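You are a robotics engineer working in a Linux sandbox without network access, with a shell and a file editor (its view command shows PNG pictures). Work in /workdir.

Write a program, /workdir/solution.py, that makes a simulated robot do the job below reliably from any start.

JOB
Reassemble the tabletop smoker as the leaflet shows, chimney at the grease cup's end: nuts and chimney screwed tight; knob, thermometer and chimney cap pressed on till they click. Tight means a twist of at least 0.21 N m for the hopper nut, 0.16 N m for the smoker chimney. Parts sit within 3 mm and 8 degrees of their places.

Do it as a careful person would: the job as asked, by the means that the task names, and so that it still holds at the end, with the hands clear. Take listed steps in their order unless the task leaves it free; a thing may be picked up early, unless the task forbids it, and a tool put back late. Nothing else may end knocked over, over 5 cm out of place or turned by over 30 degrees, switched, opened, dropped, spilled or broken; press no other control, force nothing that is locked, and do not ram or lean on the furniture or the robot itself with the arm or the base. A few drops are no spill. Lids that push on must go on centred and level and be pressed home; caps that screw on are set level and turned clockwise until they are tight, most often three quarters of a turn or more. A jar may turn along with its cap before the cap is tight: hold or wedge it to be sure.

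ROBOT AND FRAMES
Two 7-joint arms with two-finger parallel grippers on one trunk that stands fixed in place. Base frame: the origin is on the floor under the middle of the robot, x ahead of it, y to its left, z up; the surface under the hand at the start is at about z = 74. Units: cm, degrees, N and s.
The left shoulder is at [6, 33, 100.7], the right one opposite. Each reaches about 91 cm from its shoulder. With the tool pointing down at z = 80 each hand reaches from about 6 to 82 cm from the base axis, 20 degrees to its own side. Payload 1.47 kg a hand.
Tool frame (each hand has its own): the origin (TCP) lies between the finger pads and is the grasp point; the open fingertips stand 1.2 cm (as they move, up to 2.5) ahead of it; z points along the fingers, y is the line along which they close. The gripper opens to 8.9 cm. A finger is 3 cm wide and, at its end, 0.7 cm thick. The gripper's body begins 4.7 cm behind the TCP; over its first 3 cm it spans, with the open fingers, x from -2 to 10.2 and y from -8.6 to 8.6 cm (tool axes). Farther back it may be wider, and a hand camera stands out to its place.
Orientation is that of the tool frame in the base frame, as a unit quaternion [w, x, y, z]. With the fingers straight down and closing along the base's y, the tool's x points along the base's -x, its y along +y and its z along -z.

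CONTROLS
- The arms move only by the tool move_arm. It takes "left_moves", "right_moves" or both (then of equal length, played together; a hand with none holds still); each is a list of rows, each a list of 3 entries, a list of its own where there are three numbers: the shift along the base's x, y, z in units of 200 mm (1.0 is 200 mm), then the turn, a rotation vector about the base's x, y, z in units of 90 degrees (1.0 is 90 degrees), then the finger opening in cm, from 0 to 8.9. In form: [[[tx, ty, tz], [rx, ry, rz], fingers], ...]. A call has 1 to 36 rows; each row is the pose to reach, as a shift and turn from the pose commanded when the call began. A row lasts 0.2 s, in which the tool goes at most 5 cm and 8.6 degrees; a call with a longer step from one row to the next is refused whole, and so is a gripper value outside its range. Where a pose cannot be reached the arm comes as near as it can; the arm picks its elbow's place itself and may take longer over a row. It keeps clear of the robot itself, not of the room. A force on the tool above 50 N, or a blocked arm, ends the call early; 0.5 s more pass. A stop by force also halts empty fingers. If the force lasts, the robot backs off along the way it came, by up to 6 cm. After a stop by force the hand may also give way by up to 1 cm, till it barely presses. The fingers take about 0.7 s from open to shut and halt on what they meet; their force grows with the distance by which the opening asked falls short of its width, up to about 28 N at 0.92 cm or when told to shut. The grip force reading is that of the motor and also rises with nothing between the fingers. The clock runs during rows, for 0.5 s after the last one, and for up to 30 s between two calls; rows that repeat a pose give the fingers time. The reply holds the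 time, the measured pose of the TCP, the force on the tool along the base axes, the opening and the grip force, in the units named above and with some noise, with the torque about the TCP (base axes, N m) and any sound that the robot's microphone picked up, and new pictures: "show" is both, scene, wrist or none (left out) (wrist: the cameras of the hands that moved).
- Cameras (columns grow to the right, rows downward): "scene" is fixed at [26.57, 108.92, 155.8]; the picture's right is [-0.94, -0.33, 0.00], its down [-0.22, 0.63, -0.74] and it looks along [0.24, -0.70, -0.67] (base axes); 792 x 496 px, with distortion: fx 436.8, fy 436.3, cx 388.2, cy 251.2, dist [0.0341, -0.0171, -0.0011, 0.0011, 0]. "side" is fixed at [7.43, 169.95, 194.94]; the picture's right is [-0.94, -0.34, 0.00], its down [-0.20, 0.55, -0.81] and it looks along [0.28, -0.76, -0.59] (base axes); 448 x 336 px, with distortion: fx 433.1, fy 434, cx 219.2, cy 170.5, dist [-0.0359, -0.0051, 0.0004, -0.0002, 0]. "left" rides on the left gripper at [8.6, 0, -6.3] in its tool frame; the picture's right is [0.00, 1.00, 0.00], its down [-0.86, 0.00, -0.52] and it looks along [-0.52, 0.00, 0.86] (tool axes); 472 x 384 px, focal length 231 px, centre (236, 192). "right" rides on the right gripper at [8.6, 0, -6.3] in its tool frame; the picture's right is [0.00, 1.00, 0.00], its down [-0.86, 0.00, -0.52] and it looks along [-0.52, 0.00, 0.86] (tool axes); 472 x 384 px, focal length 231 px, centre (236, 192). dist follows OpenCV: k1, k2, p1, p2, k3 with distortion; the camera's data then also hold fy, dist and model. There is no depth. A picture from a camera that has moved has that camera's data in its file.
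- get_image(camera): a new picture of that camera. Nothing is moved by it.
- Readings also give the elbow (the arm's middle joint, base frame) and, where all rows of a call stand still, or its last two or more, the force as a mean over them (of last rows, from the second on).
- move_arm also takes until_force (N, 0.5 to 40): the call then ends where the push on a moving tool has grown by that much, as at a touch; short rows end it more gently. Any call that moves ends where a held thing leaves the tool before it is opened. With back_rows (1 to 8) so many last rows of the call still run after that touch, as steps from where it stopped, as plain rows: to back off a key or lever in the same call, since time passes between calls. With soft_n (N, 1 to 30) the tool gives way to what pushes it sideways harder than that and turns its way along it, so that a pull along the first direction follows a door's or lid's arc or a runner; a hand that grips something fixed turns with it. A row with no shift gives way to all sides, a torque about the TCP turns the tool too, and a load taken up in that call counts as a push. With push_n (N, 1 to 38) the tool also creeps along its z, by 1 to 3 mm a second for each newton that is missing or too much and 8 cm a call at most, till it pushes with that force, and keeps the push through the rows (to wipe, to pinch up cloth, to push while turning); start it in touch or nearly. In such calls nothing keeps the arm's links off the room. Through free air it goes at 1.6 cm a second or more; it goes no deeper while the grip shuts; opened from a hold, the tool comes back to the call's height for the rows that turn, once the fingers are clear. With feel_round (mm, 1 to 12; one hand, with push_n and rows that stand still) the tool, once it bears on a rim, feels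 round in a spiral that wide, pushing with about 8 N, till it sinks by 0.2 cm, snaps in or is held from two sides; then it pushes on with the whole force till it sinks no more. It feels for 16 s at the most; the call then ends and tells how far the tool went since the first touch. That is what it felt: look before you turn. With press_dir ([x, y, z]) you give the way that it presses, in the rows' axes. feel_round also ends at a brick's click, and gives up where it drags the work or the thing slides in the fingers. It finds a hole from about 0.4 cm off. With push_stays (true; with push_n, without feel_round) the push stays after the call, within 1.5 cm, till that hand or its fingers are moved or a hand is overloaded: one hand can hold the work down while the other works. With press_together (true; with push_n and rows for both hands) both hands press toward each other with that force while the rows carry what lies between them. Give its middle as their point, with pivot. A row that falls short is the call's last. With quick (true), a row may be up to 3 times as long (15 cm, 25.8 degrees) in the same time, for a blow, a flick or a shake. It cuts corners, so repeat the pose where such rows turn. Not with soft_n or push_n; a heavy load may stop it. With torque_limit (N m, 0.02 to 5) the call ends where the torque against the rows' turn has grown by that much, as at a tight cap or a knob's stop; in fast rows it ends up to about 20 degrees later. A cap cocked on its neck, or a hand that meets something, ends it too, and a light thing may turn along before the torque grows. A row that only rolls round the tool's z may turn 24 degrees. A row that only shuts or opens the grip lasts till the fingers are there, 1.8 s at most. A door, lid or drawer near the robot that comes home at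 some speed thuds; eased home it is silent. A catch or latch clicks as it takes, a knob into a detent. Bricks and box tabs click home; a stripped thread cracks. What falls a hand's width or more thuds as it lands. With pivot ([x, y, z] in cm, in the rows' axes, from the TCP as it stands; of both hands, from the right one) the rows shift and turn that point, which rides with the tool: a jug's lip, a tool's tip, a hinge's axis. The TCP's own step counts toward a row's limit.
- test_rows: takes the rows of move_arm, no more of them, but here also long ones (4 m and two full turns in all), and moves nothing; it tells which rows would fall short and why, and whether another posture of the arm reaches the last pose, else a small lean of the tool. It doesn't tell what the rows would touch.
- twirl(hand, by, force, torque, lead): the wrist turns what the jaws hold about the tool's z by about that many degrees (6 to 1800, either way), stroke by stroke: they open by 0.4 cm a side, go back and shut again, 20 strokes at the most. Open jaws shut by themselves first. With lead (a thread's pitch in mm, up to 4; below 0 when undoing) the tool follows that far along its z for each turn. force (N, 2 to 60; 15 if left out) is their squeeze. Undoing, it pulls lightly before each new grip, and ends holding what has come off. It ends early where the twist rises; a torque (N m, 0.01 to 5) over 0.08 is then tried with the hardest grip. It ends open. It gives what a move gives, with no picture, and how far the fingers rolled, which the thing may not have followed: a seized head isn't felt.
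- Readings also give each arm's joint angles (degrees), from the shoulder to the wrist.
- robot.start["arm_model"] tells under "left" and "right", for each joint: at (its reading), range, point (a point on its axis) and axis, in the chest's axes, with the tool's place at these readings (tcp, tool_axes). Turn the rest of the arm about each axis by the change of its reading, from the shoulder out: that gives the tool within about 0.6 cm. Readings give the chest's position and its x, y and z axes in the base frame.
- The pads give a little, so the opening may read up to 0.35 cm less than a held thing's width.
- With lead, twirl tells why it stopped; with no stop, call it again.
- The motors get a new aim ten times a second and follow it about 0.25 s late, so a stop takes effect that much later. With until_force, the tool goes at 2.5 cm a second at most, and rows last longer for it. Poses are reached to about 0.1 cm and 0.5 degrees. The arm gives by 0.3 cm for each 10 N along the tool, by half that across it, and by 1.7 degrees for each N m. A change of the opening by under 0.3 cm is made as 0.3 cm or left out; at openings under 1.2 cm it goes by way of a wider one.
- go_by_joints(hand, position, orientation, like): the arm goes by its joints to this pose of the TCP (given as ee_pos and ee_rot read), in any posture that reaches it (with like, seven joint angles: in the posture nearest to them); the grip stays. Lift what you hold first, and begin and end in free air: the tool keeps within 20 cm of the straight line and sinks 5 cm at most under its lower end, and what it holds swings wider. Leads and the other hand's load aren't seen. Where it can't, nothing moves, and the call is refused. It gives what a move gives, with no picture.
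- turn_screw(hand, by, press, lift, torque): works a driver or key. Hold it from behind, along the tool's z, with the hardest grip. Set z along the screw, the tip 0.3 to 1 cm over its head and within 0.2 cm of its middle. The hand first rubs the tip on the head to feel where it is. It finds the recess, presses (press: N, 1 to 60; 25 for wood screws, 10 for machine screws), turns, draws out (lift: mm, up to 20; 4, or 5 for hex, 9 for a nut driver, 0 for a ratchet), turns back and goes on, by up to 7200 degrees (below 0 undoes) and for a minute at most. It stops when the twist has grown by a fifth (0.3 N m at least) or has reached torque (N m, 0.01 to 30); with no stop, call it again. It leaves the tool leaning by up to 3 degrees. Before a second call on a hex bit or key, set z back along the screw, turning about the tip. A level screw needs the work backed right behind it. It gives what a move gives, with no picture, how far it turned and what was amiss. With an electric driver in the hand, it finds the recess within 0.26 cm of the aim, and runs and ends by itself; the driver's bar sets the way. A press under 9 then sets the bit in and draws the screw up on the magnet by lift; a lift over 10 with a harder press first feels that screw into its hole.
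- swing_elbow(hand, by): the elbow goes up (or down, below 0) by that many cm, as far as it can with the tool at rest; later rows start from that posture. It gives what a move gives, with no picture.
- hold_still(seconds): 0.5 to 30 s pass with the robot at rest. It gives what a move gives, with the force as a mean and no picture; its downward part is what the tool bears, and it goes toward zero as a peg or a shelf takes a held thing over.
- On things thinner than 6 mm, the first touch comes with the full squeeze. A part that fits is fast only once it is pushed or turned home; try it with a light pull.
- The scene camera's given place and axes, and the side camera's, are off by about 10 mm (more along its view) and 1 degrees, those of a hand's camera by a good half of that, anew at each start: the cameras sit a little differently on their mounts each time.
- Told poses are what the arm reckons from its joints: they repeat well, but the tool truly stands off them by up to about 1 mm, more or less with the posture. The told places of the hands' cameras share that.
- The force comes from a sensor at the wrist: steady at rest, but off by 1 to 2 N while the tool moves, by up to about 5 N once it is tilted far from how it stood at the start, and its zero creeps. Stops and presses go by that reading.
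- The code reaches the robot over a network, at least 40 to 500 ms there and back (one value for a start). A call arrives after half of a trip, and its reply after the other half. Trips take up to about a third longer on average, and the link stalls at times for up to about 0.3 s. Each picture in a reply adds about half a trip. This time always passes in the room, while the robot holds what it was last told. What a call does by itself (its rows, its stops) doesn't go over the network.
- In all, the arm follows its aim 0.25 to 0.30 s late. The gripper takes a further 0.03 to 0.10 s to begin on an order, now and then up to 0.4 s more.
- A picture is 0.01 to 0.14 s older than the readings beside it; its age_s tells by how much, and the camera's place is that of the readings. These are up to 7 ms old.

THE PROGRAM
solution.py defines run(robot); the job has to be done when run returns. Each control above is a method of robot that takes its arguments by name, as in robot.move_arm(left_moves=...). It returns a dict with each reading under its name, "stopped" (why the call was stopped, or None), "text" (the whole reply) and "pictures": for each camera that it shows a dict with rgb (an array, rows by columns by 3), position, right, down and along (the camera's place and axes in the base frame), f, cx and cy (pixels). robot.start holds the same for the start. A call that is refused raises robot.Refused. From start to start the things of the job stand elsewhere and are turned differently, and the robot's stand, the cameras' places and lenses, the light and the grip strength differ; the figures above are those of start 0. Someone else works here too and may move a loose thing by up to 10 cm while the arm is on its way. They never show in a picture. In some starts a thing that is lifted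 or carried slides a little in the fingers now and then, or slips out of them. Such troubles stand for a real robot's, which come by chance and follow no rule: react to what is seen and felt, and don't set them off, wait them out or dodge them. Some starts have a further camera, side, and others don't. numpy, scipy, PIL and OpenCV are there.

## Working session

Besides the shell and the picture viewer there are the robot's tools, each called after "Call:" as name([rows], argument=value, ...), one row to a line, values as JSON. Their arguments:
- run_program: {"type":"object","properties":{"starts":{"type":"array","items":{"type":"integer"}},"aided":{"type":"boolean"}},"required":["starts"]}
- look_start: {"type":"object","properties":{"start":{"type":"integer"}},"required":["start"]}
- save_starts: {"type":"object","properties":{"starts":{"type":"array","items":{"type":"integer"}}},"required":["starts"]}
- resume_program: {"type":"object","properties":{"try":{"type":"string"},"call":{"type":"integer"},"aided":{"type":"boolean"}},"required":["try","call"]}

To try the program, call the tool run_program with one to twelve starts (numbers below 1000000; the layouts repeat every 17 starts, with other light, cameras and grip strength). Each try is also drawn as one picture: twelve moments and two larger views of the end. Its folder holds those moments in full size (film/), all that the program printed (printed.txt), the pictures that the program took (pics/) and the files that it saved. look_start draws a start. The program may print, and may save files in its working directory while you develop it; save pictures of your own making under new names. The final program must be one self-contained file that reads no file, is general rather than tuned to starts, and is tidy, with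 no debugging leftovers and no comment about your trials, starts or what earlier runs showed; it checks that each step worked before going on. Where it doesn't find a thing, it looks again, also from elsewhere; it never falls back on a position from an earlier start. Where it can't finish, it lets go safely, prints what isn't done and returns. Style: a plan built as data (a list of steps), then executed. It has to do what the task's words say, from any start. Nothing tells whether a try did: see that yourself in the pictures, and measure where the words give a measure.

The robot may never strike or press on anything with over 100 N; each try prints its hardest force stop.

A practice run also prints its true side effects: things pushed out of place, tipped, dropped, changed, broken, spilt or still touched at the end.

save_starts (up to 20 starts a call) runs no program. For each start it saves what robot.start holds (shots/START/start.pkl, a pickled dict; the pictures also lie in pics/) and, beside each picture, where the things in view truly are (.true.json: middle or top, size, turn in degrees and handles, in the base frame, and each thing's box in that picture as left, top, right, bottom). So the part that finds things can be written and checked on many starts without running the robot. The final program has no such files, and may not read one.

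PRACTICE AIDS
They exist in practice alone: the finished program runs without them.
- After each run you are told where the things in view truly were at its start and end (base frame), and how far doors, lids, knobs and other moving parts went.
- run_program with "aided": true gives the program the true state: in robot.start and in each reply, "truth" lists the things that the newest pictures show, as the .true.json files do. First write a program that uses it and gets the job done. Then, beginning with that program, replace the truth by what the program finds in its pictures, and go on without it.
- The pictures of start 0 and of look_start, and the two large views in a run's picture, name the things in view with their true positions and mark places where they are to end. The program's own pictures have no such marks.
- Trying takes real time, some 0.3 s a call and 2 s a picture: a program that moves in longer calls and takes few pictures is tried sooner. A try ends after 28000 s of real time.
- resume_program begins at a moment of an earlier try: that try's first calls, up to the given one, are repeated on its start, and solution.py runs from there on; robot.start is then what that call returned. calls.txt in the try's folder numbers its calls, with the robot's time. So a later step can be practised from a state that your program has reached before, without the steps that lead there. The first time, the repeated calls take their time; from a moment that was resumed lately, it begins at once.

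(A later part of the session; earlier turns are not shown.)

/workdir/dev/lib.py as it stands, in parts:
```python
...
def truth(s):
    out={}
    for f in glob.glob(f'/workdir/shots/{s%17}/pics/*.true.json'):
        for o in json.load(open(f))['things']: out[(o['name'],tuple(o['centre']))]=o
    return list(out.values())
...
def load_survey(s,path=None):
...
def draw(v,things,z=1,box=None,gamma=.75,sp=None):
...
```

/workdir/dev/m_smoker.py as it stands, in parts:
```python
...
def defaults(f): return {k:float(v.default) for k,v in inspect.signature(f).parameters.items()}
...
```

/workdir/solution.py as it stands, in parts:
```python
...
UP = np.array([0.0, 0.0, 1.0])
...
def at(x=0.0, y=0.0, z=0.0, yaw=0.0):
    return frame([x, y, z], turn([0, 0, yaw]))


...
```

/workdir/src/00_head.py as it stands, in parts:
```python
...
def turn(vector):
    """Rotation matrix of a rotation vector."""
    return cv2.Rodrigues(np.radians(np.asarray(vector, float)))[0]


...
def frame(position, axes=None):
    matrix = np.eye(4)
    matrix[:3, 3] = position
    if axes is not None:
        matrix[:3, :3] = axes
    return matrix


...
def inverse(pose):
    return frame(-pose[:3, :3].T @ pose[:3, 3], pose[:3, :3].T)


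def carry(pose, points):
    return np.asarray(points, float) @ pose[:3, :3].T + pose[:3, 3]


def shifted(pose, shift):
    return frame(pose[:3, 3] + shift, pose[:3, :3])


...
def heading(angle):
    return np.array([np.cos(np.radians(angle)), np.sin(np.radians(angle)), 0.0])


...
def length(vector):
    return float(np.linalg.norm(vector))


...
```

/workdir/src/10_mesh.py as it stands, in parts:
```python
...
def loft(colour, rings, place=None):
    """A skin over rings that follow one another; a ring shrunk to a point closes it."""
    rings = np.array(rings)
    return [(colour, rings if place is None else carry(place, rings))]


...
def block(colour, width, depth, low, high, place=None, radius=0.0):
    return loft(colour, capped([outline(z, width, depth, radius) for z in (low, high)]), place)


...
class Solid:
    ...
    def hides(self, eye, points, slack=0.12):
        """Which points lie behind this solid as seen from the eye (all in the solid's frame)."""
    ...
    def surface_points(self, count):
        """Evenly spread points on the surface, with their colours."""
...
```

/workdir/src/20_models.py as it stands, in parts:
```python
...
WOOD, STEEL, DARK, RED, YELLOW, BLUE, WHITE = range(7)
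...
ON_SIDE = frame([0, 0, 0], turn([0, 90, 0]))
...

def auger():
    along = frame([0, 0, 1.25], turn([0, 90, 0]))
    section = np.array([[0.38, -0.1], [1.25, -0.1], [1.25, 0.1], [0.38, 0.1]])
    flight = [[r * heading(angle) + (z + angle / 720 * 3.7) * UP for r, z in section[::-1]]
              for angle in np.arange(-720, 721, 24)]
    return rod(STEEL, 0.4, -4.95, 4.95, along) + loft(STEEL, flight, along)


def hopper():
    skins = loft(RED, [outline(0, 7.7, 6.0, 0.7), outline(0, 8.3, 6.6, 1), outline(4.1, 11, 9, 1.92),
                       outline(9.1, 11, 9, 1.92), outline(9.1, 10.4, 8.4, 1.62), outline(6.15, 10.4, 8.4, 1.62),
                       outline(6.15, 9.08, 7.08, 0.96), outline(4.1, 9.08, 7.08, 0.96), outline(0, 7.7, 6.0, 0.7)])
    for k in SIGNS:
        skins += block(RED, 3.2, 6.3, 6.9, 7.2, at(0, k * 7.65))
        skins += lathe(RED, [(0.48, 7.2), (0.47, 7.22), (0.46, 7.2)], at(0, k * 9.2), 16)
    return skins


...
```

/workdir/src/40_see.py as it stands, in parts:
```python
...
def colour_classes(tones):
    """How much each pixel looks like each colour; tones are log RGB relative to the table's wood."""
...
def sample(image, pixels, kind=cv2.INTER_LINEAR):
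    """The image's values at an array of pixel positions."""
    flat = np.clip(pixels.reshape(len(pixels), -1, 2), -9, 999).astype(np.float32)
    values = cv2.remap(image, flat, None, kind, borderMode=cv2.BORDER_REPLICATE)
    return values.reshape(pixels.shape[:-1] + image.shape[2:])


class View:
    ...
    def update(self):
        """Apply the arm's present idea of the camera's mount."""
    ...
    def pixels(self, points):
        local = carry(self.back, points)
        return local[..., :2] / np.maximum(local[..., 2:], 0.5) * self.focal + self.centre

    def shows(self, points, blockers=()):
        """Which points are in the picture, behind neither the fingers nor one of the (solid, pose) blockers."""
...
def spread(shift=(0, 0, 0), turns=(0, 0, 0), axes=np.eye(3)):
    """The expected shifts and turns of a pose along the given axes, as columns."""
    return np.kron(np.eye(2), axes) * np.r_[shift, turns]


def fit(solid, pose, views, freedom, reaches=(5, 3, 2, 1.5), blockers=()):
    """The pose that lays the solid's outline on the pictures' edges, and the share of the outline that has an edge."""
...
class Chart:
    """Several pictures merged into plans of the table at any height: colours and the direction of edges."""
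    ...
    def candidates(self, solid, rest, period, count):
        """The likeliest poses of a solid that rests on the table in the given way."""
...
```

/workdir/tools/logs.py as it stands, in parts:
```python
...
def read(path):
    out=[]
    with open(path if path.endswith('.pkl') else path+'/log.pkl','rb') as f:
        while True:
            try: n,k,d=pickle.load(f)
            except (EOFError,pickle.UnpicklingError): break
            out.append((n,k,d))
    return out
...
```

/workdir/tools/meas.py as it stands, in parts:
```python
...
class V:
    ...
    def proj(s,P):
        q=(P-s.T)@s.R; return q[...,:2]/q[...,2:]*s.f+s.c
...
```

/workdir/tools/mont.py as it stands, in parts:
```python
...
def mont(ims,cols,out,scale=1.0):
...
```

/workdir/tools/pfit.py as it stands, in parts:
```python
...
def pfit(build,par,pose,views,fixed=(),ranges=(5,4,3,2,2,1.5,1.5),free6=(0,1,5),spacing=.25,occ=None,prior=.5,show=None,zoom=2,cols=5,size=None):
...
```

View /workdir/v/a.png

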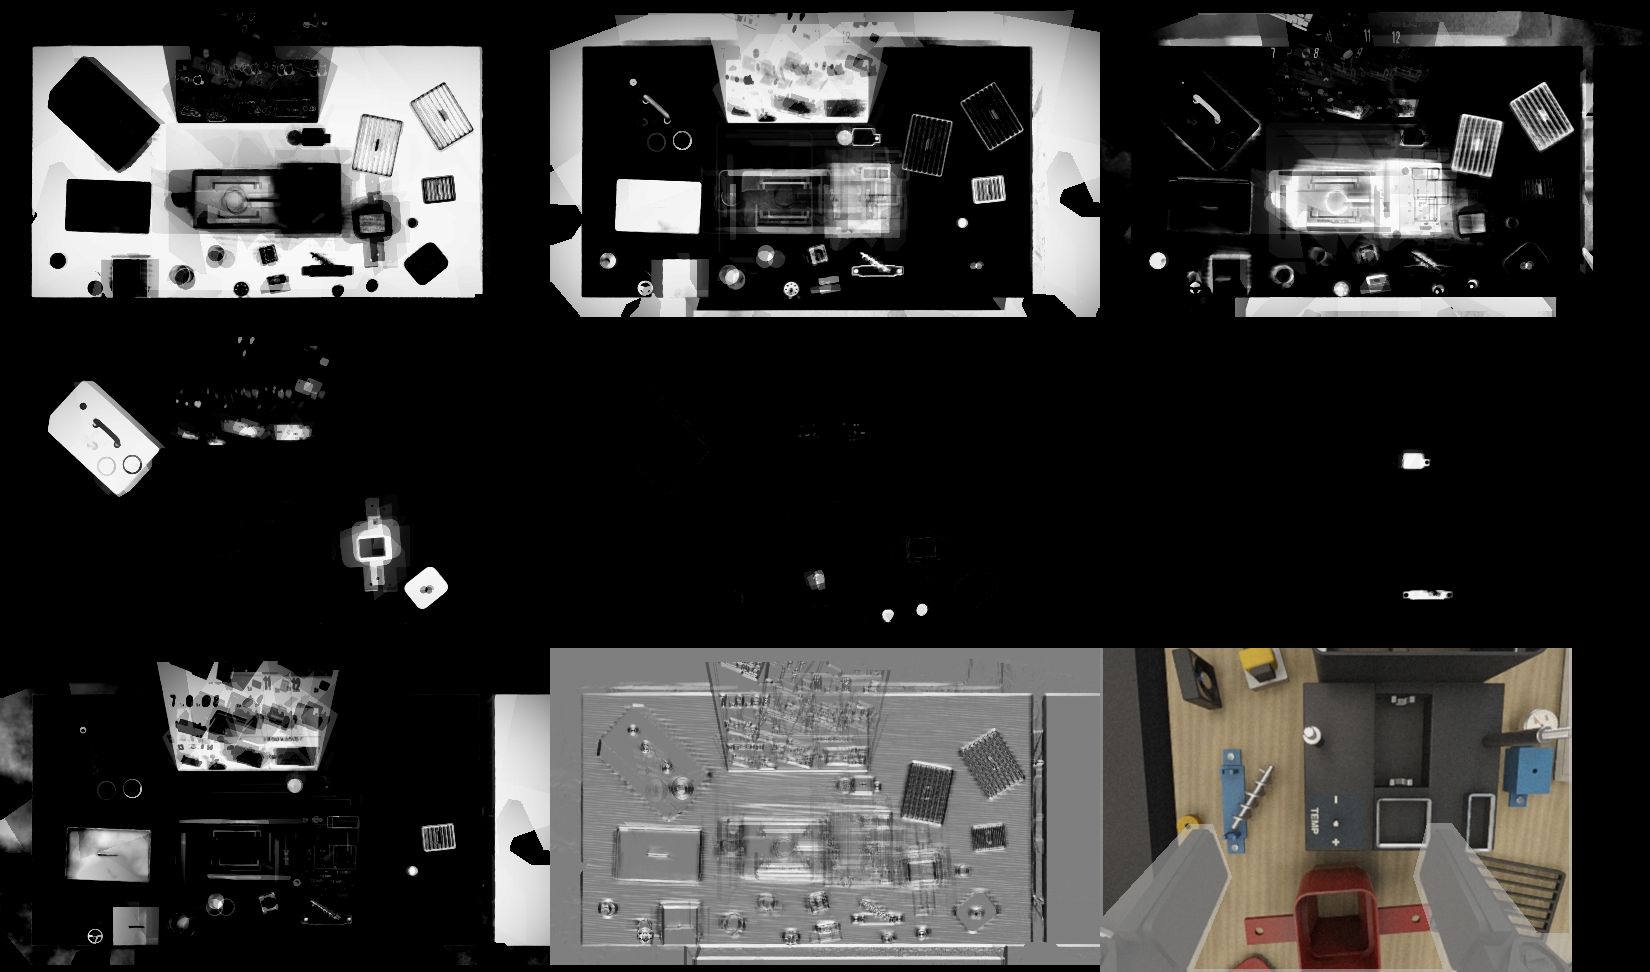

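```bash
cd /workdir && cat >> src/40_see.py <<'E'


def colour_match(solid, pose, views, blockers=()):
    """How well the pictures show the solid's colours at this pose."""
    skin, colours = solid.surface_points(120)
    matches = [np.zeros(3)]
    for view in views:
        seen = view.shows(carry(pose, skin), blockers) & ~solid.hides(carry(inverse(pose), view.eye), skin, 0.02)
        if seen.any():
            tones = np.log(sample(view.rgb, view.pixels(carry(pose, skin[seen]))) + 4.0) - view.arm.wood
            classes = colour_classes(tones)
            classes[:, STEEL] = np.maximum(classes[:, STEEL], 0.5 * classes[:, [WOOD, DARK]].max(1))
            matches.append(classes[np.arange(len(tones)), colours[seen]])
    return float(np.concatenate(matches).mean())


def best_views(views, solid, pose, count, blockers=()):
    """The pictures that show most of a solid, from near by and from above."""
    points = carry(pose, solid.surface_points(40)[0])
    worth = [view.shows(points, blockers).mean() * (view.eye[2] - pose[2, 3]) / length(view.eye - pose[:3, 3]) ** 2
             for view in views]
    return [views[k] for k in np.argsort(worth)[::-1][:count] if worth[k] > 0.4 * max(worth)]
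E
cat > dev/det.py <<'E'
from dev.lib import *
import sys
I=np.eye(4)
def spun(a): return frame([0,0,1.25],turn([a,0,0]))@frame([0,0,-1.25])
RESTS={k:[(I,0)] for k in('knob','nut','cup','pot','plate','thermometer','cap')}
RESTS.update({k:[(I,180)] for k in('cradle','stand','fan','motor','hopper','guard','cover','baffle','pan','grate')})
RESTS.update(smoker=[(I,360)],hood=[(I,360)],chimney=[(I,0),(frame([-3.25,0,1.8],turn([0,90,0])),360)],auger=[(shifted(spun(a),[0,0,.3]),180) for a in(0,120,240)])
def detect(views):
    found=[]; charts={}
    for kind,rests in RESTS.items():
        t=time.time(); S=SOLIDS[kind]; cell=.3 if S.radius<5.5 else .5 if S.radius<12 else .9
        if cell not in charts: charts[cell]=Chart(views,(15,-75),(110,90),cell)
        cands=sorted([c for rest,period in rests for c in charts[cell].candidates(S,rest,period,4)],key=lambda c:-c[0])[:4]
        t1=time.time(); row=[]
        for sc,pose in cands:
            if sc<.6*cands[0][0]: continue
            vs=best_views(views,S,pose,3)
            if not vs: continue
            fr=spread((.5,.5,.5 if kind=='auger' else 0),(0,0,4))
            if kind=='auger': fr=np.c_[fr,spread((0,0,0),(40,6,0),pose[:3,:3])]
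            p,e=fit(S,pose,vs,fr); c=colour_match(S,p,vs)
            row.append((sc,e,c,kind,p,vs))
        found+=row
        if VERB: print('%-11s %.1f+%.1fs'%(kind,t1-t,time.time()-t1),' | '.join('%.2f e%.2f c%.2f (%.1f %.1f)'%(sc,e,c,*p[:2,3]) for sc,e,c,k,p,vs in row))
    return found
VERB=1
if __name__=='__main__':
    arms,views=load_survey(int(sys.argv[1])); detect(views)
    print([(KIND[o['name']],o['centre'][:2]) for o in truth(int(sys.argv[1]))])
E
python -m dev.det 5
```

```text
knob        0.4+0.0s 1.52 e0.50 c0.71 (43.0 -33.8)
nut         0.2+0.0s 1.24 e0.53 c0.85 (24.4 -21.8) | 1.16 e0.45 c0.91 (22.6 -11.5)
cup         0.5+0.1s 0.92 e0.57 c0.74 (33.4 24.1) | 0.75 e0.28 c0.75 (67.7 1.7) | 0.68 e0.29 c0.61 (32.8 71.1) | 0.64 e0.17 c0.75 (27.4 34.8)
pot         0.0+0.1s 0.88 e0.45 c0.64 (27.5 34.7) | 0.65 e0.24 c0.54 (33.9 9.2) | 0.60 e0.19 c0.65 (33.4 24.9) | 0.57 e0.17 c0.57 (31.7 72.9)
plate       0.0+0.1s 1.43 e0.41 c0.92 (31.6 72.5) | 1.10 e0.64 c0.79 (23.0 17.5) | 0.87 e0.33 c0.52 (67.7 -42.8) | 0.86 e0.29 c0.54 (73.7 -20.7)
thermometer 0.0+0.0s 1.16 e0.58 c0.71 (67.8 1.6) | 0.89 e0.35 c0.49 (33.4 24.0)
cap         0.0+0.0s 1.29 e0.61 c0.88 (31.5 72.6) | 0.95 e0.38 c0.72 (22.7 17.5)
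cradle      0.5+0.0s 0.85 e0.52 c0.67 (28.6 -8.4)
stand       0.7+0.1s 0.95 e0.59 c0.60 (68.5 -4.0) | 0.72 e0.30 c0.51 (68.5 -5.4) | 0.64 e0.23 c0.47 (68.6 -6.5) | 0.59 e0.25 c0.42 (28.3 -6.5)
fan         0.5+0.0s 1.10 e0.17 c0.26 (22.8 -32.8) | 1.09 e0.17 c0.25 (22.8 -30.6) | 1.08 e0.19 c0.23 (22.8 -28.5) | 1.07 e0.17 c0.28 (22.7 -34.5)
motor       0.4+0.0s 1.08 e0.58 c0.64 (33.6 9.4)
hopper      0.9+0.5s 1.14 e0.51 c0.96 (42.9 -21.8) | 0.70 e0.12 c0.40 (32.0 -38.0)
guard       0.2+0.3s 1.05 e0.67 c0.88 (53.1 -41.8) | 0.72 e0.28 c0.67 (53.0 -39.0)
cover       0.3+0.0s 1.45 e0.65 c0.92 (30.8 -38.0)
baffle      0.3+0.0s 1.14 e0.57 c0.78 (28.2 50.8) | 0.68 e0.21 c0.84 (77.4 31.4)
pan         0.3+0.0s 1.34 e0.31 c0.96 (48.0 57.7)
grate       0.4+0.3s 1.01 e0.65 c0.80 (66.4 -23.3) | 1.01 e0.75 c0.76 (75.2 -42.8) | 0.74 e0.45 c0.54 (67.6 -20.3) | 0.73 e0.16 c0.70 (44.8 18.2)
smoker      1.0+0.9s 0.98 e0.48 c0.86 (50.0 19.1) | 0.72 e0.15 c0.75 (51.9 -9.3) | 0.71 e0.13 c0.62 (51.9 -5.7) | 0.68 e0.09 c0.74 (51.9 -1.2)
hood        0.3+0.1s 0.88 e0.39 c0.84 (74.5 57.9)
chimney     1.9+0.1s 0.83 e0.25 c0.78 (67.3 1.7) | 0.72 e0.13 c0.66 (30.8 32.8) | 0.72 e0.17 c0.66 (27.5 38.6) | 0.66 e0.20 c0.89 (49.1 46.1)
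auger       2.1+0.4s 0.59 e0.31 c0.78 (50.1 -42.0) | 0.59 e0.27 c0.76 (56.4 -41.4) | 0.59 e0.24 c0.74 (57.0 -42.5) | 0.58 e0.30 c0.71 (49.0 -40.6)
[('auger', [31.6, -7.5]), ('motor', [33.6, 9.4]), ('fan', [26.1, 7.0]), ('hopper', [42.9, -21.8]), ('guard', [53.0, -41.8]), ('cover', [30.7, -38.1]), ('pot', [27.5, 34.6]), ('plate', [22.9, 17.4]), ('baffle', [28.3, 50.7]), ('pan', [47.9, 57.4]), ('grate', [66.3, -23.3]), ('grate', [75.1, -42.8]), ('cup', [33.4, 24.1]), ('hood', [74.5, 57.9]), ('knob', [43.0, -33.8]), ('nut', [22.6, -11.5])]
```

```bash
cd /workdir && cat > dev/t.py <<'E'
from tools.pfit import *
print(sorted(set(v.tag for v in A)),sorted(set(v.tag for v in B)),sorted(set(v.tag for v in C)))
def cr(v,P,r,size=310):
    uv=v.proj(np.array(P,float)); d=(np.array(P)-v.T)@v.R[:,2]; h=r*231/d
    M=np.array([[size/2/h,0,size/2-uv[0]*size/2/h],[0,size/2/h,size/2-uv[1]*size/2/h]])
    return cv2.warpAffine((255*(v.rgb[:,:,::-1]/255.)**.7).astype(np.uint8),M,(size,size),flags=cv2.INTER_CUBIC)
ims=[cr(v,[47.4,-35,75.2],6) for v in C if v.tag=='auger'][:4]
ims+=[cr(v,[38.4,-8.5,75],8) for v in C+A if v.tag=='cradle'][:2]
ims+=[cr(v,[34.5,31.6,77],4.5) for v in A if v.tag=='fan'][:3]
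ims+=[cr(v,[78.5,11.6,76.5],3.5) for v in B if v.tag=='thermo'][:3]
ims+=[cr(v,[33,69,75.8],6.5) for v in B if v.tag.startswith('chim')][:6]
mont(ims,6,'v/a.png')
E
python -m dev.t
```

```text
['cup', 'fan', 'motor', 'plate'] ['baffle', 'cap', 'chimney', 'holder', 'hood', 'pan', 'pot', 'thermo'] ['auger', 'cover', 'cradle', 'deck', 'grate', 'guard', 'hopper', 'knob', 'nuts']
```

View /workdir/v/a.png

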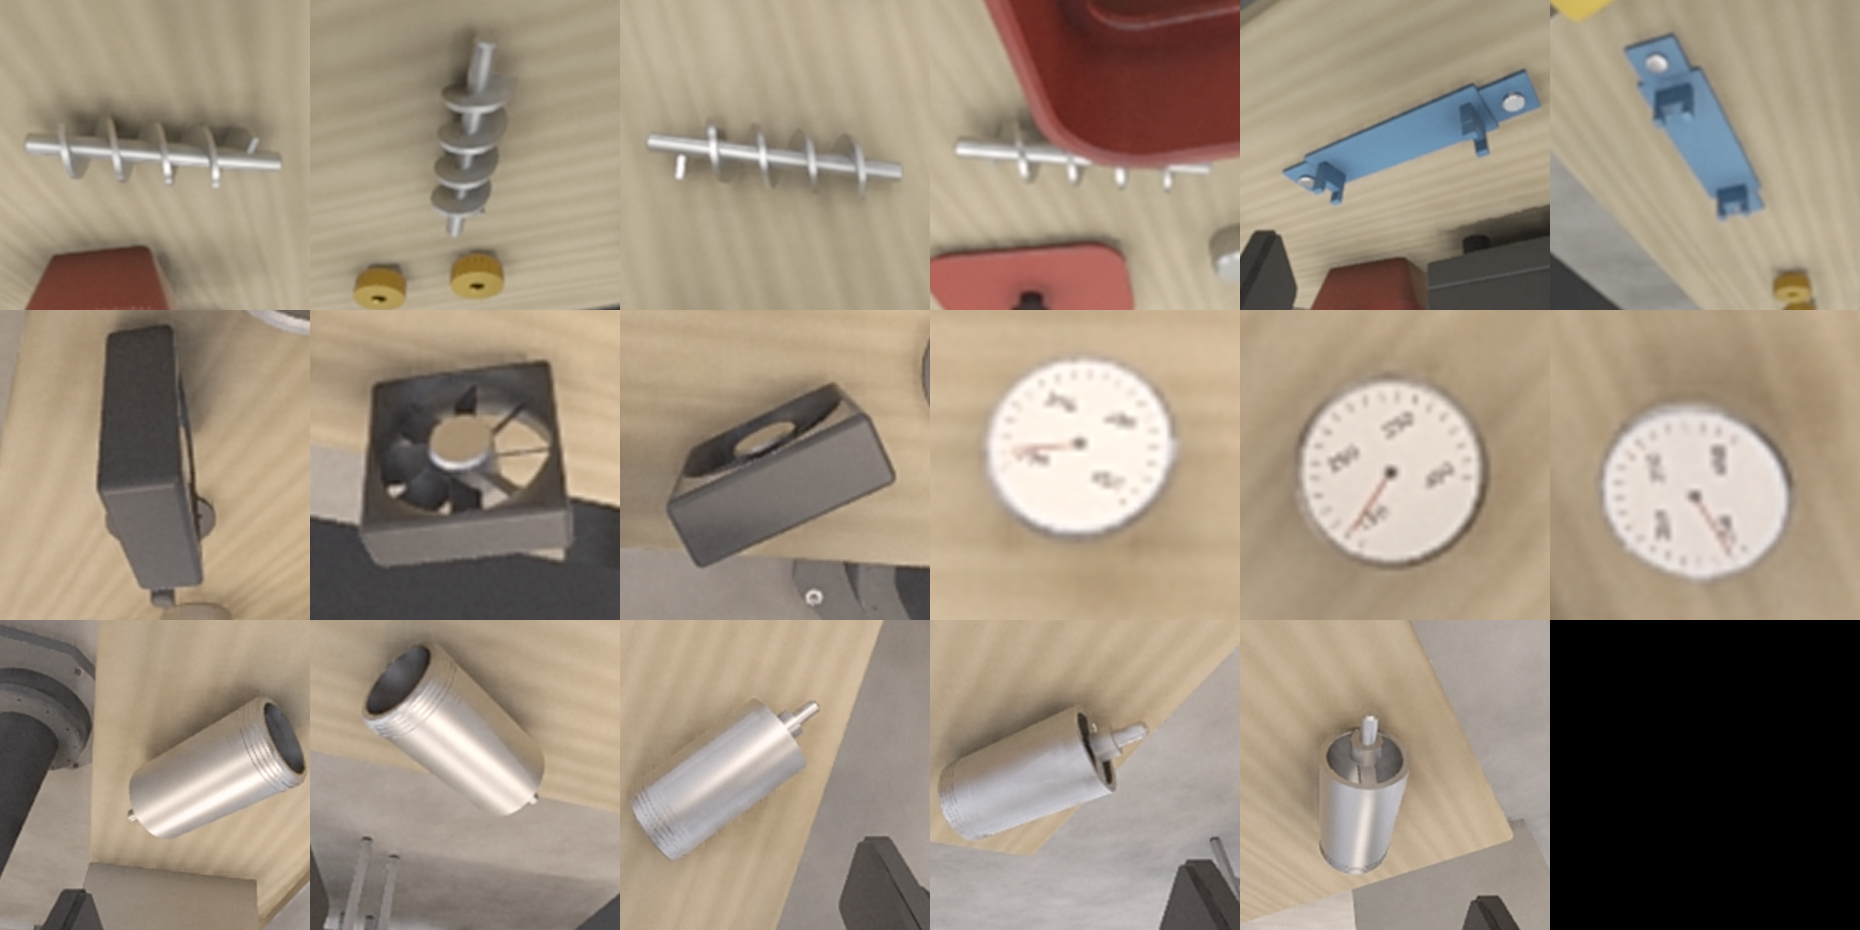

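```bash
cd /workdir && cat > dev/t.py <<'E'
from tools.pfit import *
from dev.m_smoker import defaults
T=lambda S,t:[v for v in S if v.tag==t]
def auger(sr=.4,hl=4.95,r=1.25,t=.12,fl=3.9,pitch=1.88):
    along = frame([0, 0, 0], turn([0, 90, 0]))
    section = np.array([[sr-.02, -t], [r, -t], [r, t], [sr-.02, t]])
    flight = [[rr * heading(s*fl/pitch*360) + (z + s*fl) * UP for rr, z in section[::-1]] for s in np.linspace(-1,1,65)]
    return rod('s', sr, -hl, hl, along) + loft('s', flight, along)
vs=T(C,'auger')[:3]
import io,contextlib
best=[]
from dev.lib import truth
yaw=[o['yaw'] for o in truth(0) if 'pellet auger' in o['name']][0]; print(yaw)
ims=[]
for a in range(0,360,60):
    par,pose,im=pfit(auger,defaults(auger),at(47.4,-35,75.25,yaw)@frame([0,0,0],turn([a,0,0])),vs,free6=range(6),fixed=('hl',),size=300,spacing=.15,prior=.1); ims+=im
mont(ims,6,'v/a.png')
E
python -m dev.t
```

```text
153.0
pose [ 47.48 -35.06  75.08] 152.8 tilt 26.2 rms 0.4 sr=0.24 r=1.26 t=0.06 fl=3.81 pitch=1.80
pose [ 47.43 -35.08  75.13] 152.7 tilt 72.5 rms 0.33 sr=0.23 r=1.25 t=0.11 fl=3.81 pitch=1.80
pose [ 47.33 -35.02  75.11] 152.9 tilt 119.0 rms 0.37 sr=0.24 r=1.26 t=0.00 fl=3.77 pitch=1.80
pose [ 47.32 -34.98  75.17] 152.8 tilt 175.4 rms 0.44 sr=0.22 r=1.25 t=0.20 fl=3.92 pitch=1.86
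pose [ 47.41 -35.01  75.33] 152.6 tilt 133.3 rms 0.47 sr=0.21 r=1.30 t=0.16 fl=3.86 pitch=1.89
pose [ 47.41 -35.    75.26] 152.8 tilt 63.9 rms 0.46 sr=0.22 r=1.25 t=0.10 fl=3.90? pitch=1.89
```

View /workdir/v/a.png

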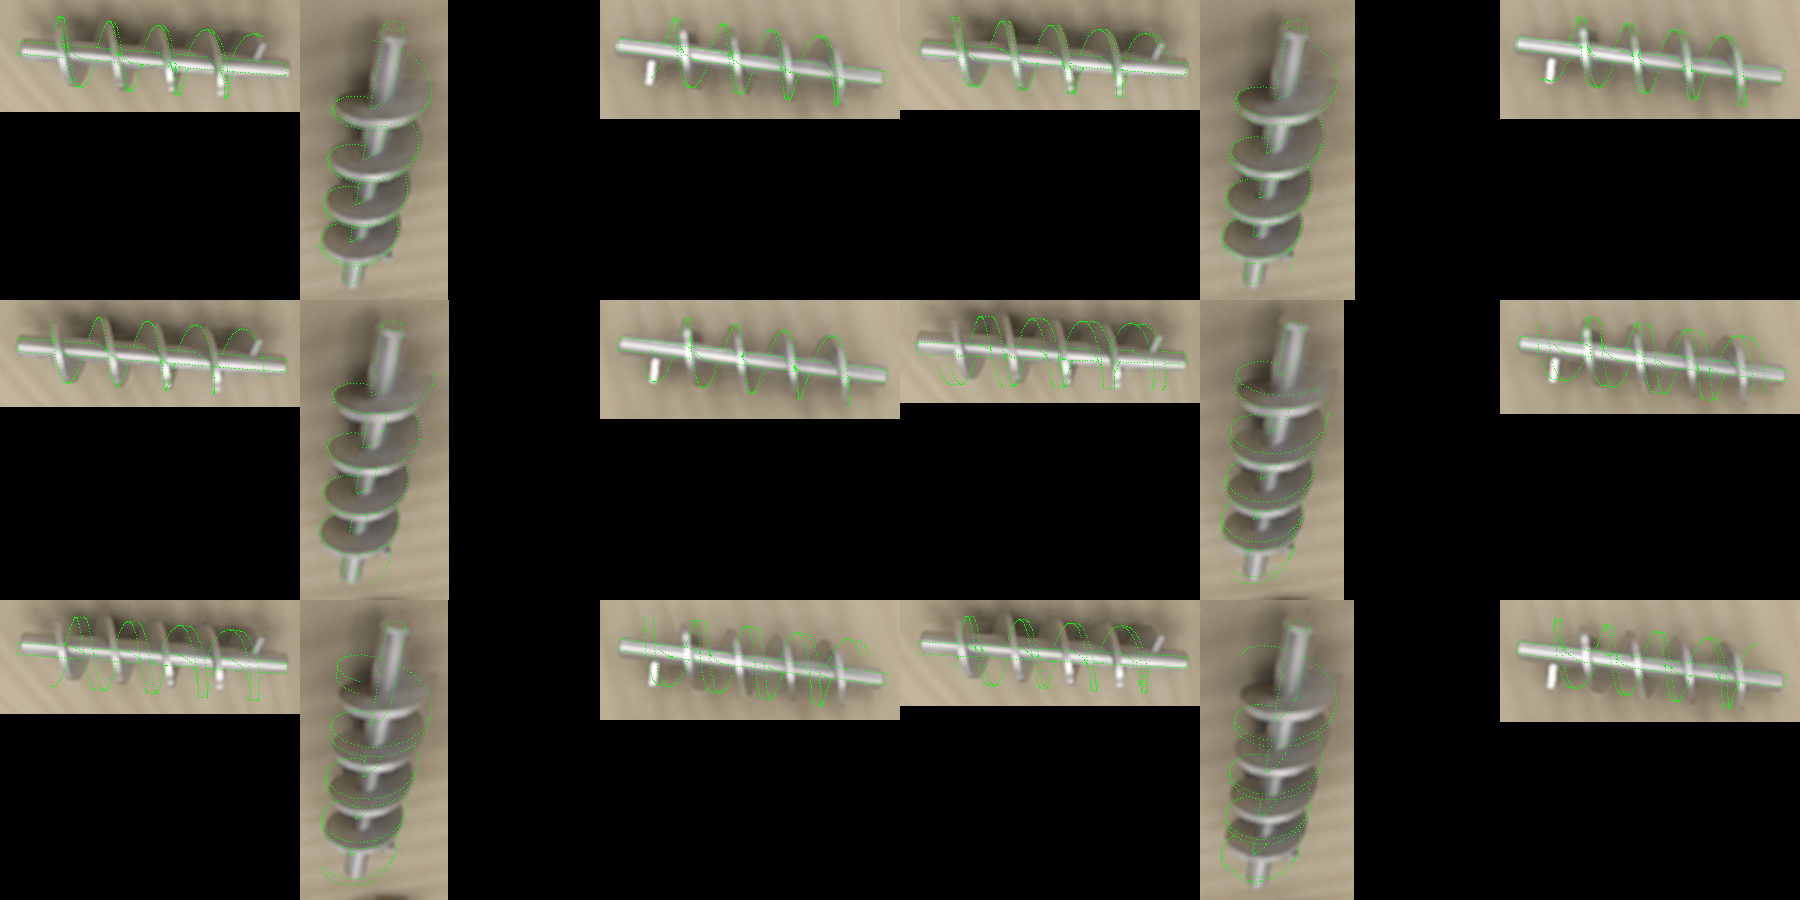

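```bash
cd /workdir && python - <<'E'
import re
s=open('src/20_models.py').read()
a=s.index('def auger():'); b=s.index('def hopper():')
s=s[:a]+'''def auger():
    section = [(0.28, 0.11), (1.25, 0.11), (1.25, -0.11), (0.28, -0.11)]
    flight = [[r * heading(z * 200) + (z + dz) * UP for r, dz in section] for z in np.linspace(-3.8, 3.8, 57)]
    return rod(STEEL, 0.3, -4.95, 4.95, ON_SIDE) + loft(STEEL, flight, ON_SIDE)


'''+s[b:]
open('src/20_models.py','w').write(s)
E
cat > dev/t.py <<'E'
from dev.lib import *
ims=[]
for s in (5,12,16):
    arms,views=load_survey(s)
    ims+=[draw(views[k],[]) for k in (4,6,12,14)]
    v=views[0]
mont(ims,4,'v/a.png')
E
python -m dev.t
```

```text
(no output)
```

View /workdir/v/a.png

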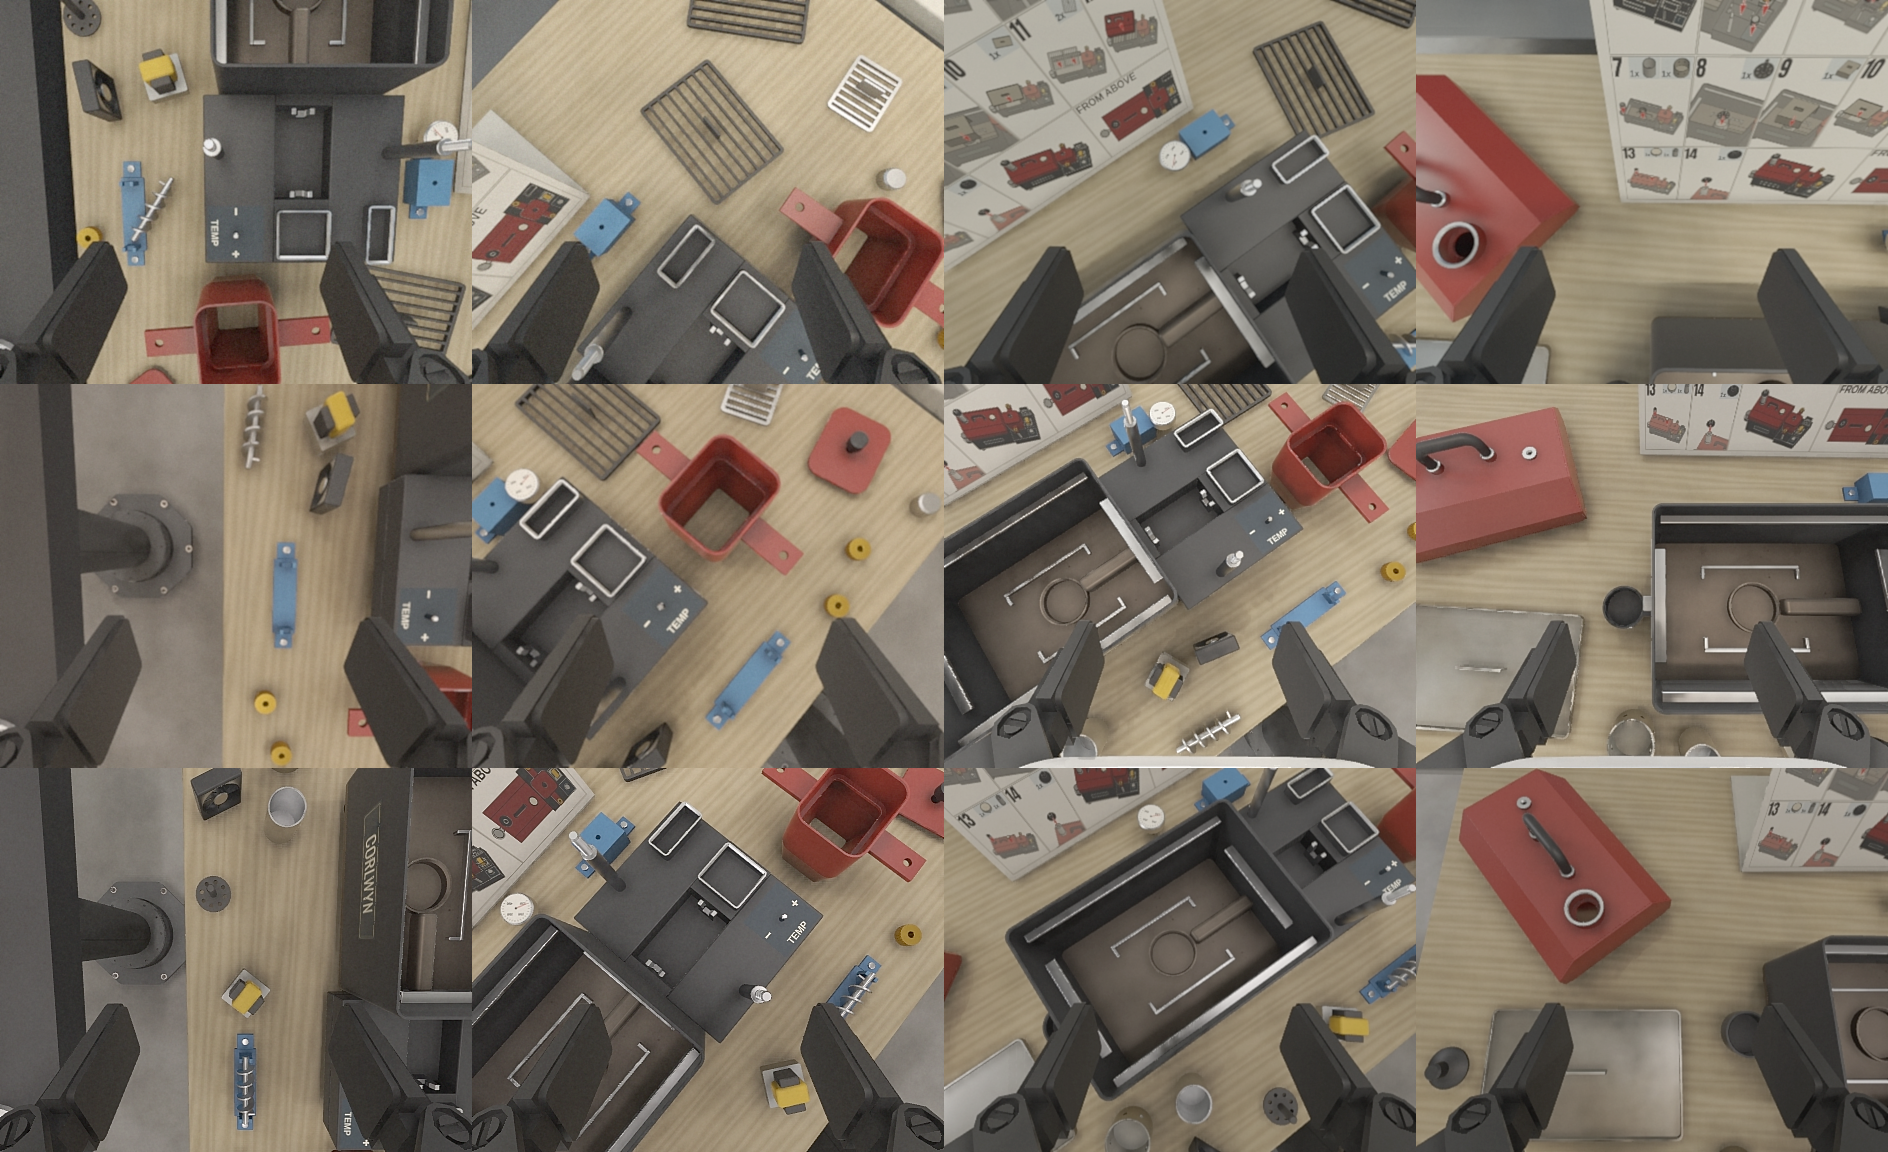

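```bash
cd /workdir && cat > dev/t.py <<'E'
from dev.lib import *
import tools.pfit as PF
from dev.m_smoker import defaults
class W:
    def __init__(s,v): s.rgb=v.rgb; s.T=v.eye; s.R=v.pose[:3,:3]; s.proj=v.pixels
def leaf(w=43.,l=30.,sl=6.,z0=.4,bd=16.,bw=43.):
    a=np.radians(sl*10)
    return block(1,l,w,-.2,0,frame([0,0,z0],turn([0,-sl*10,0]))@at(l/2))+block(1,bd,bw,0,.3,at(bd/2))
ims=[]
for s,p in ((5,at(73.2,15.5,74)),(4,None),(14,None)):
    arms,views=load_survey(s)
    if p is None: break
    vs=[W(views[k]) for k in (0,1,5,6,7,12,14)]
    par,pose,im=PF.pfit(leaf,defaults(leaf),p,vs,ranges=(12,10,8,6,5,4,3,2),size=400,spacing=.4,prior=2); ims+=im
mont(ims,4,'v/a.png')
E
python -m dev.t
```

```text
pose [73.17 15.57 74.  ] 0.1 tilt 0.0 rms 0.39 w=42.04 l=30.00? sl=6.05 z0=0.27 bd=16.59? bw=42.05?
```

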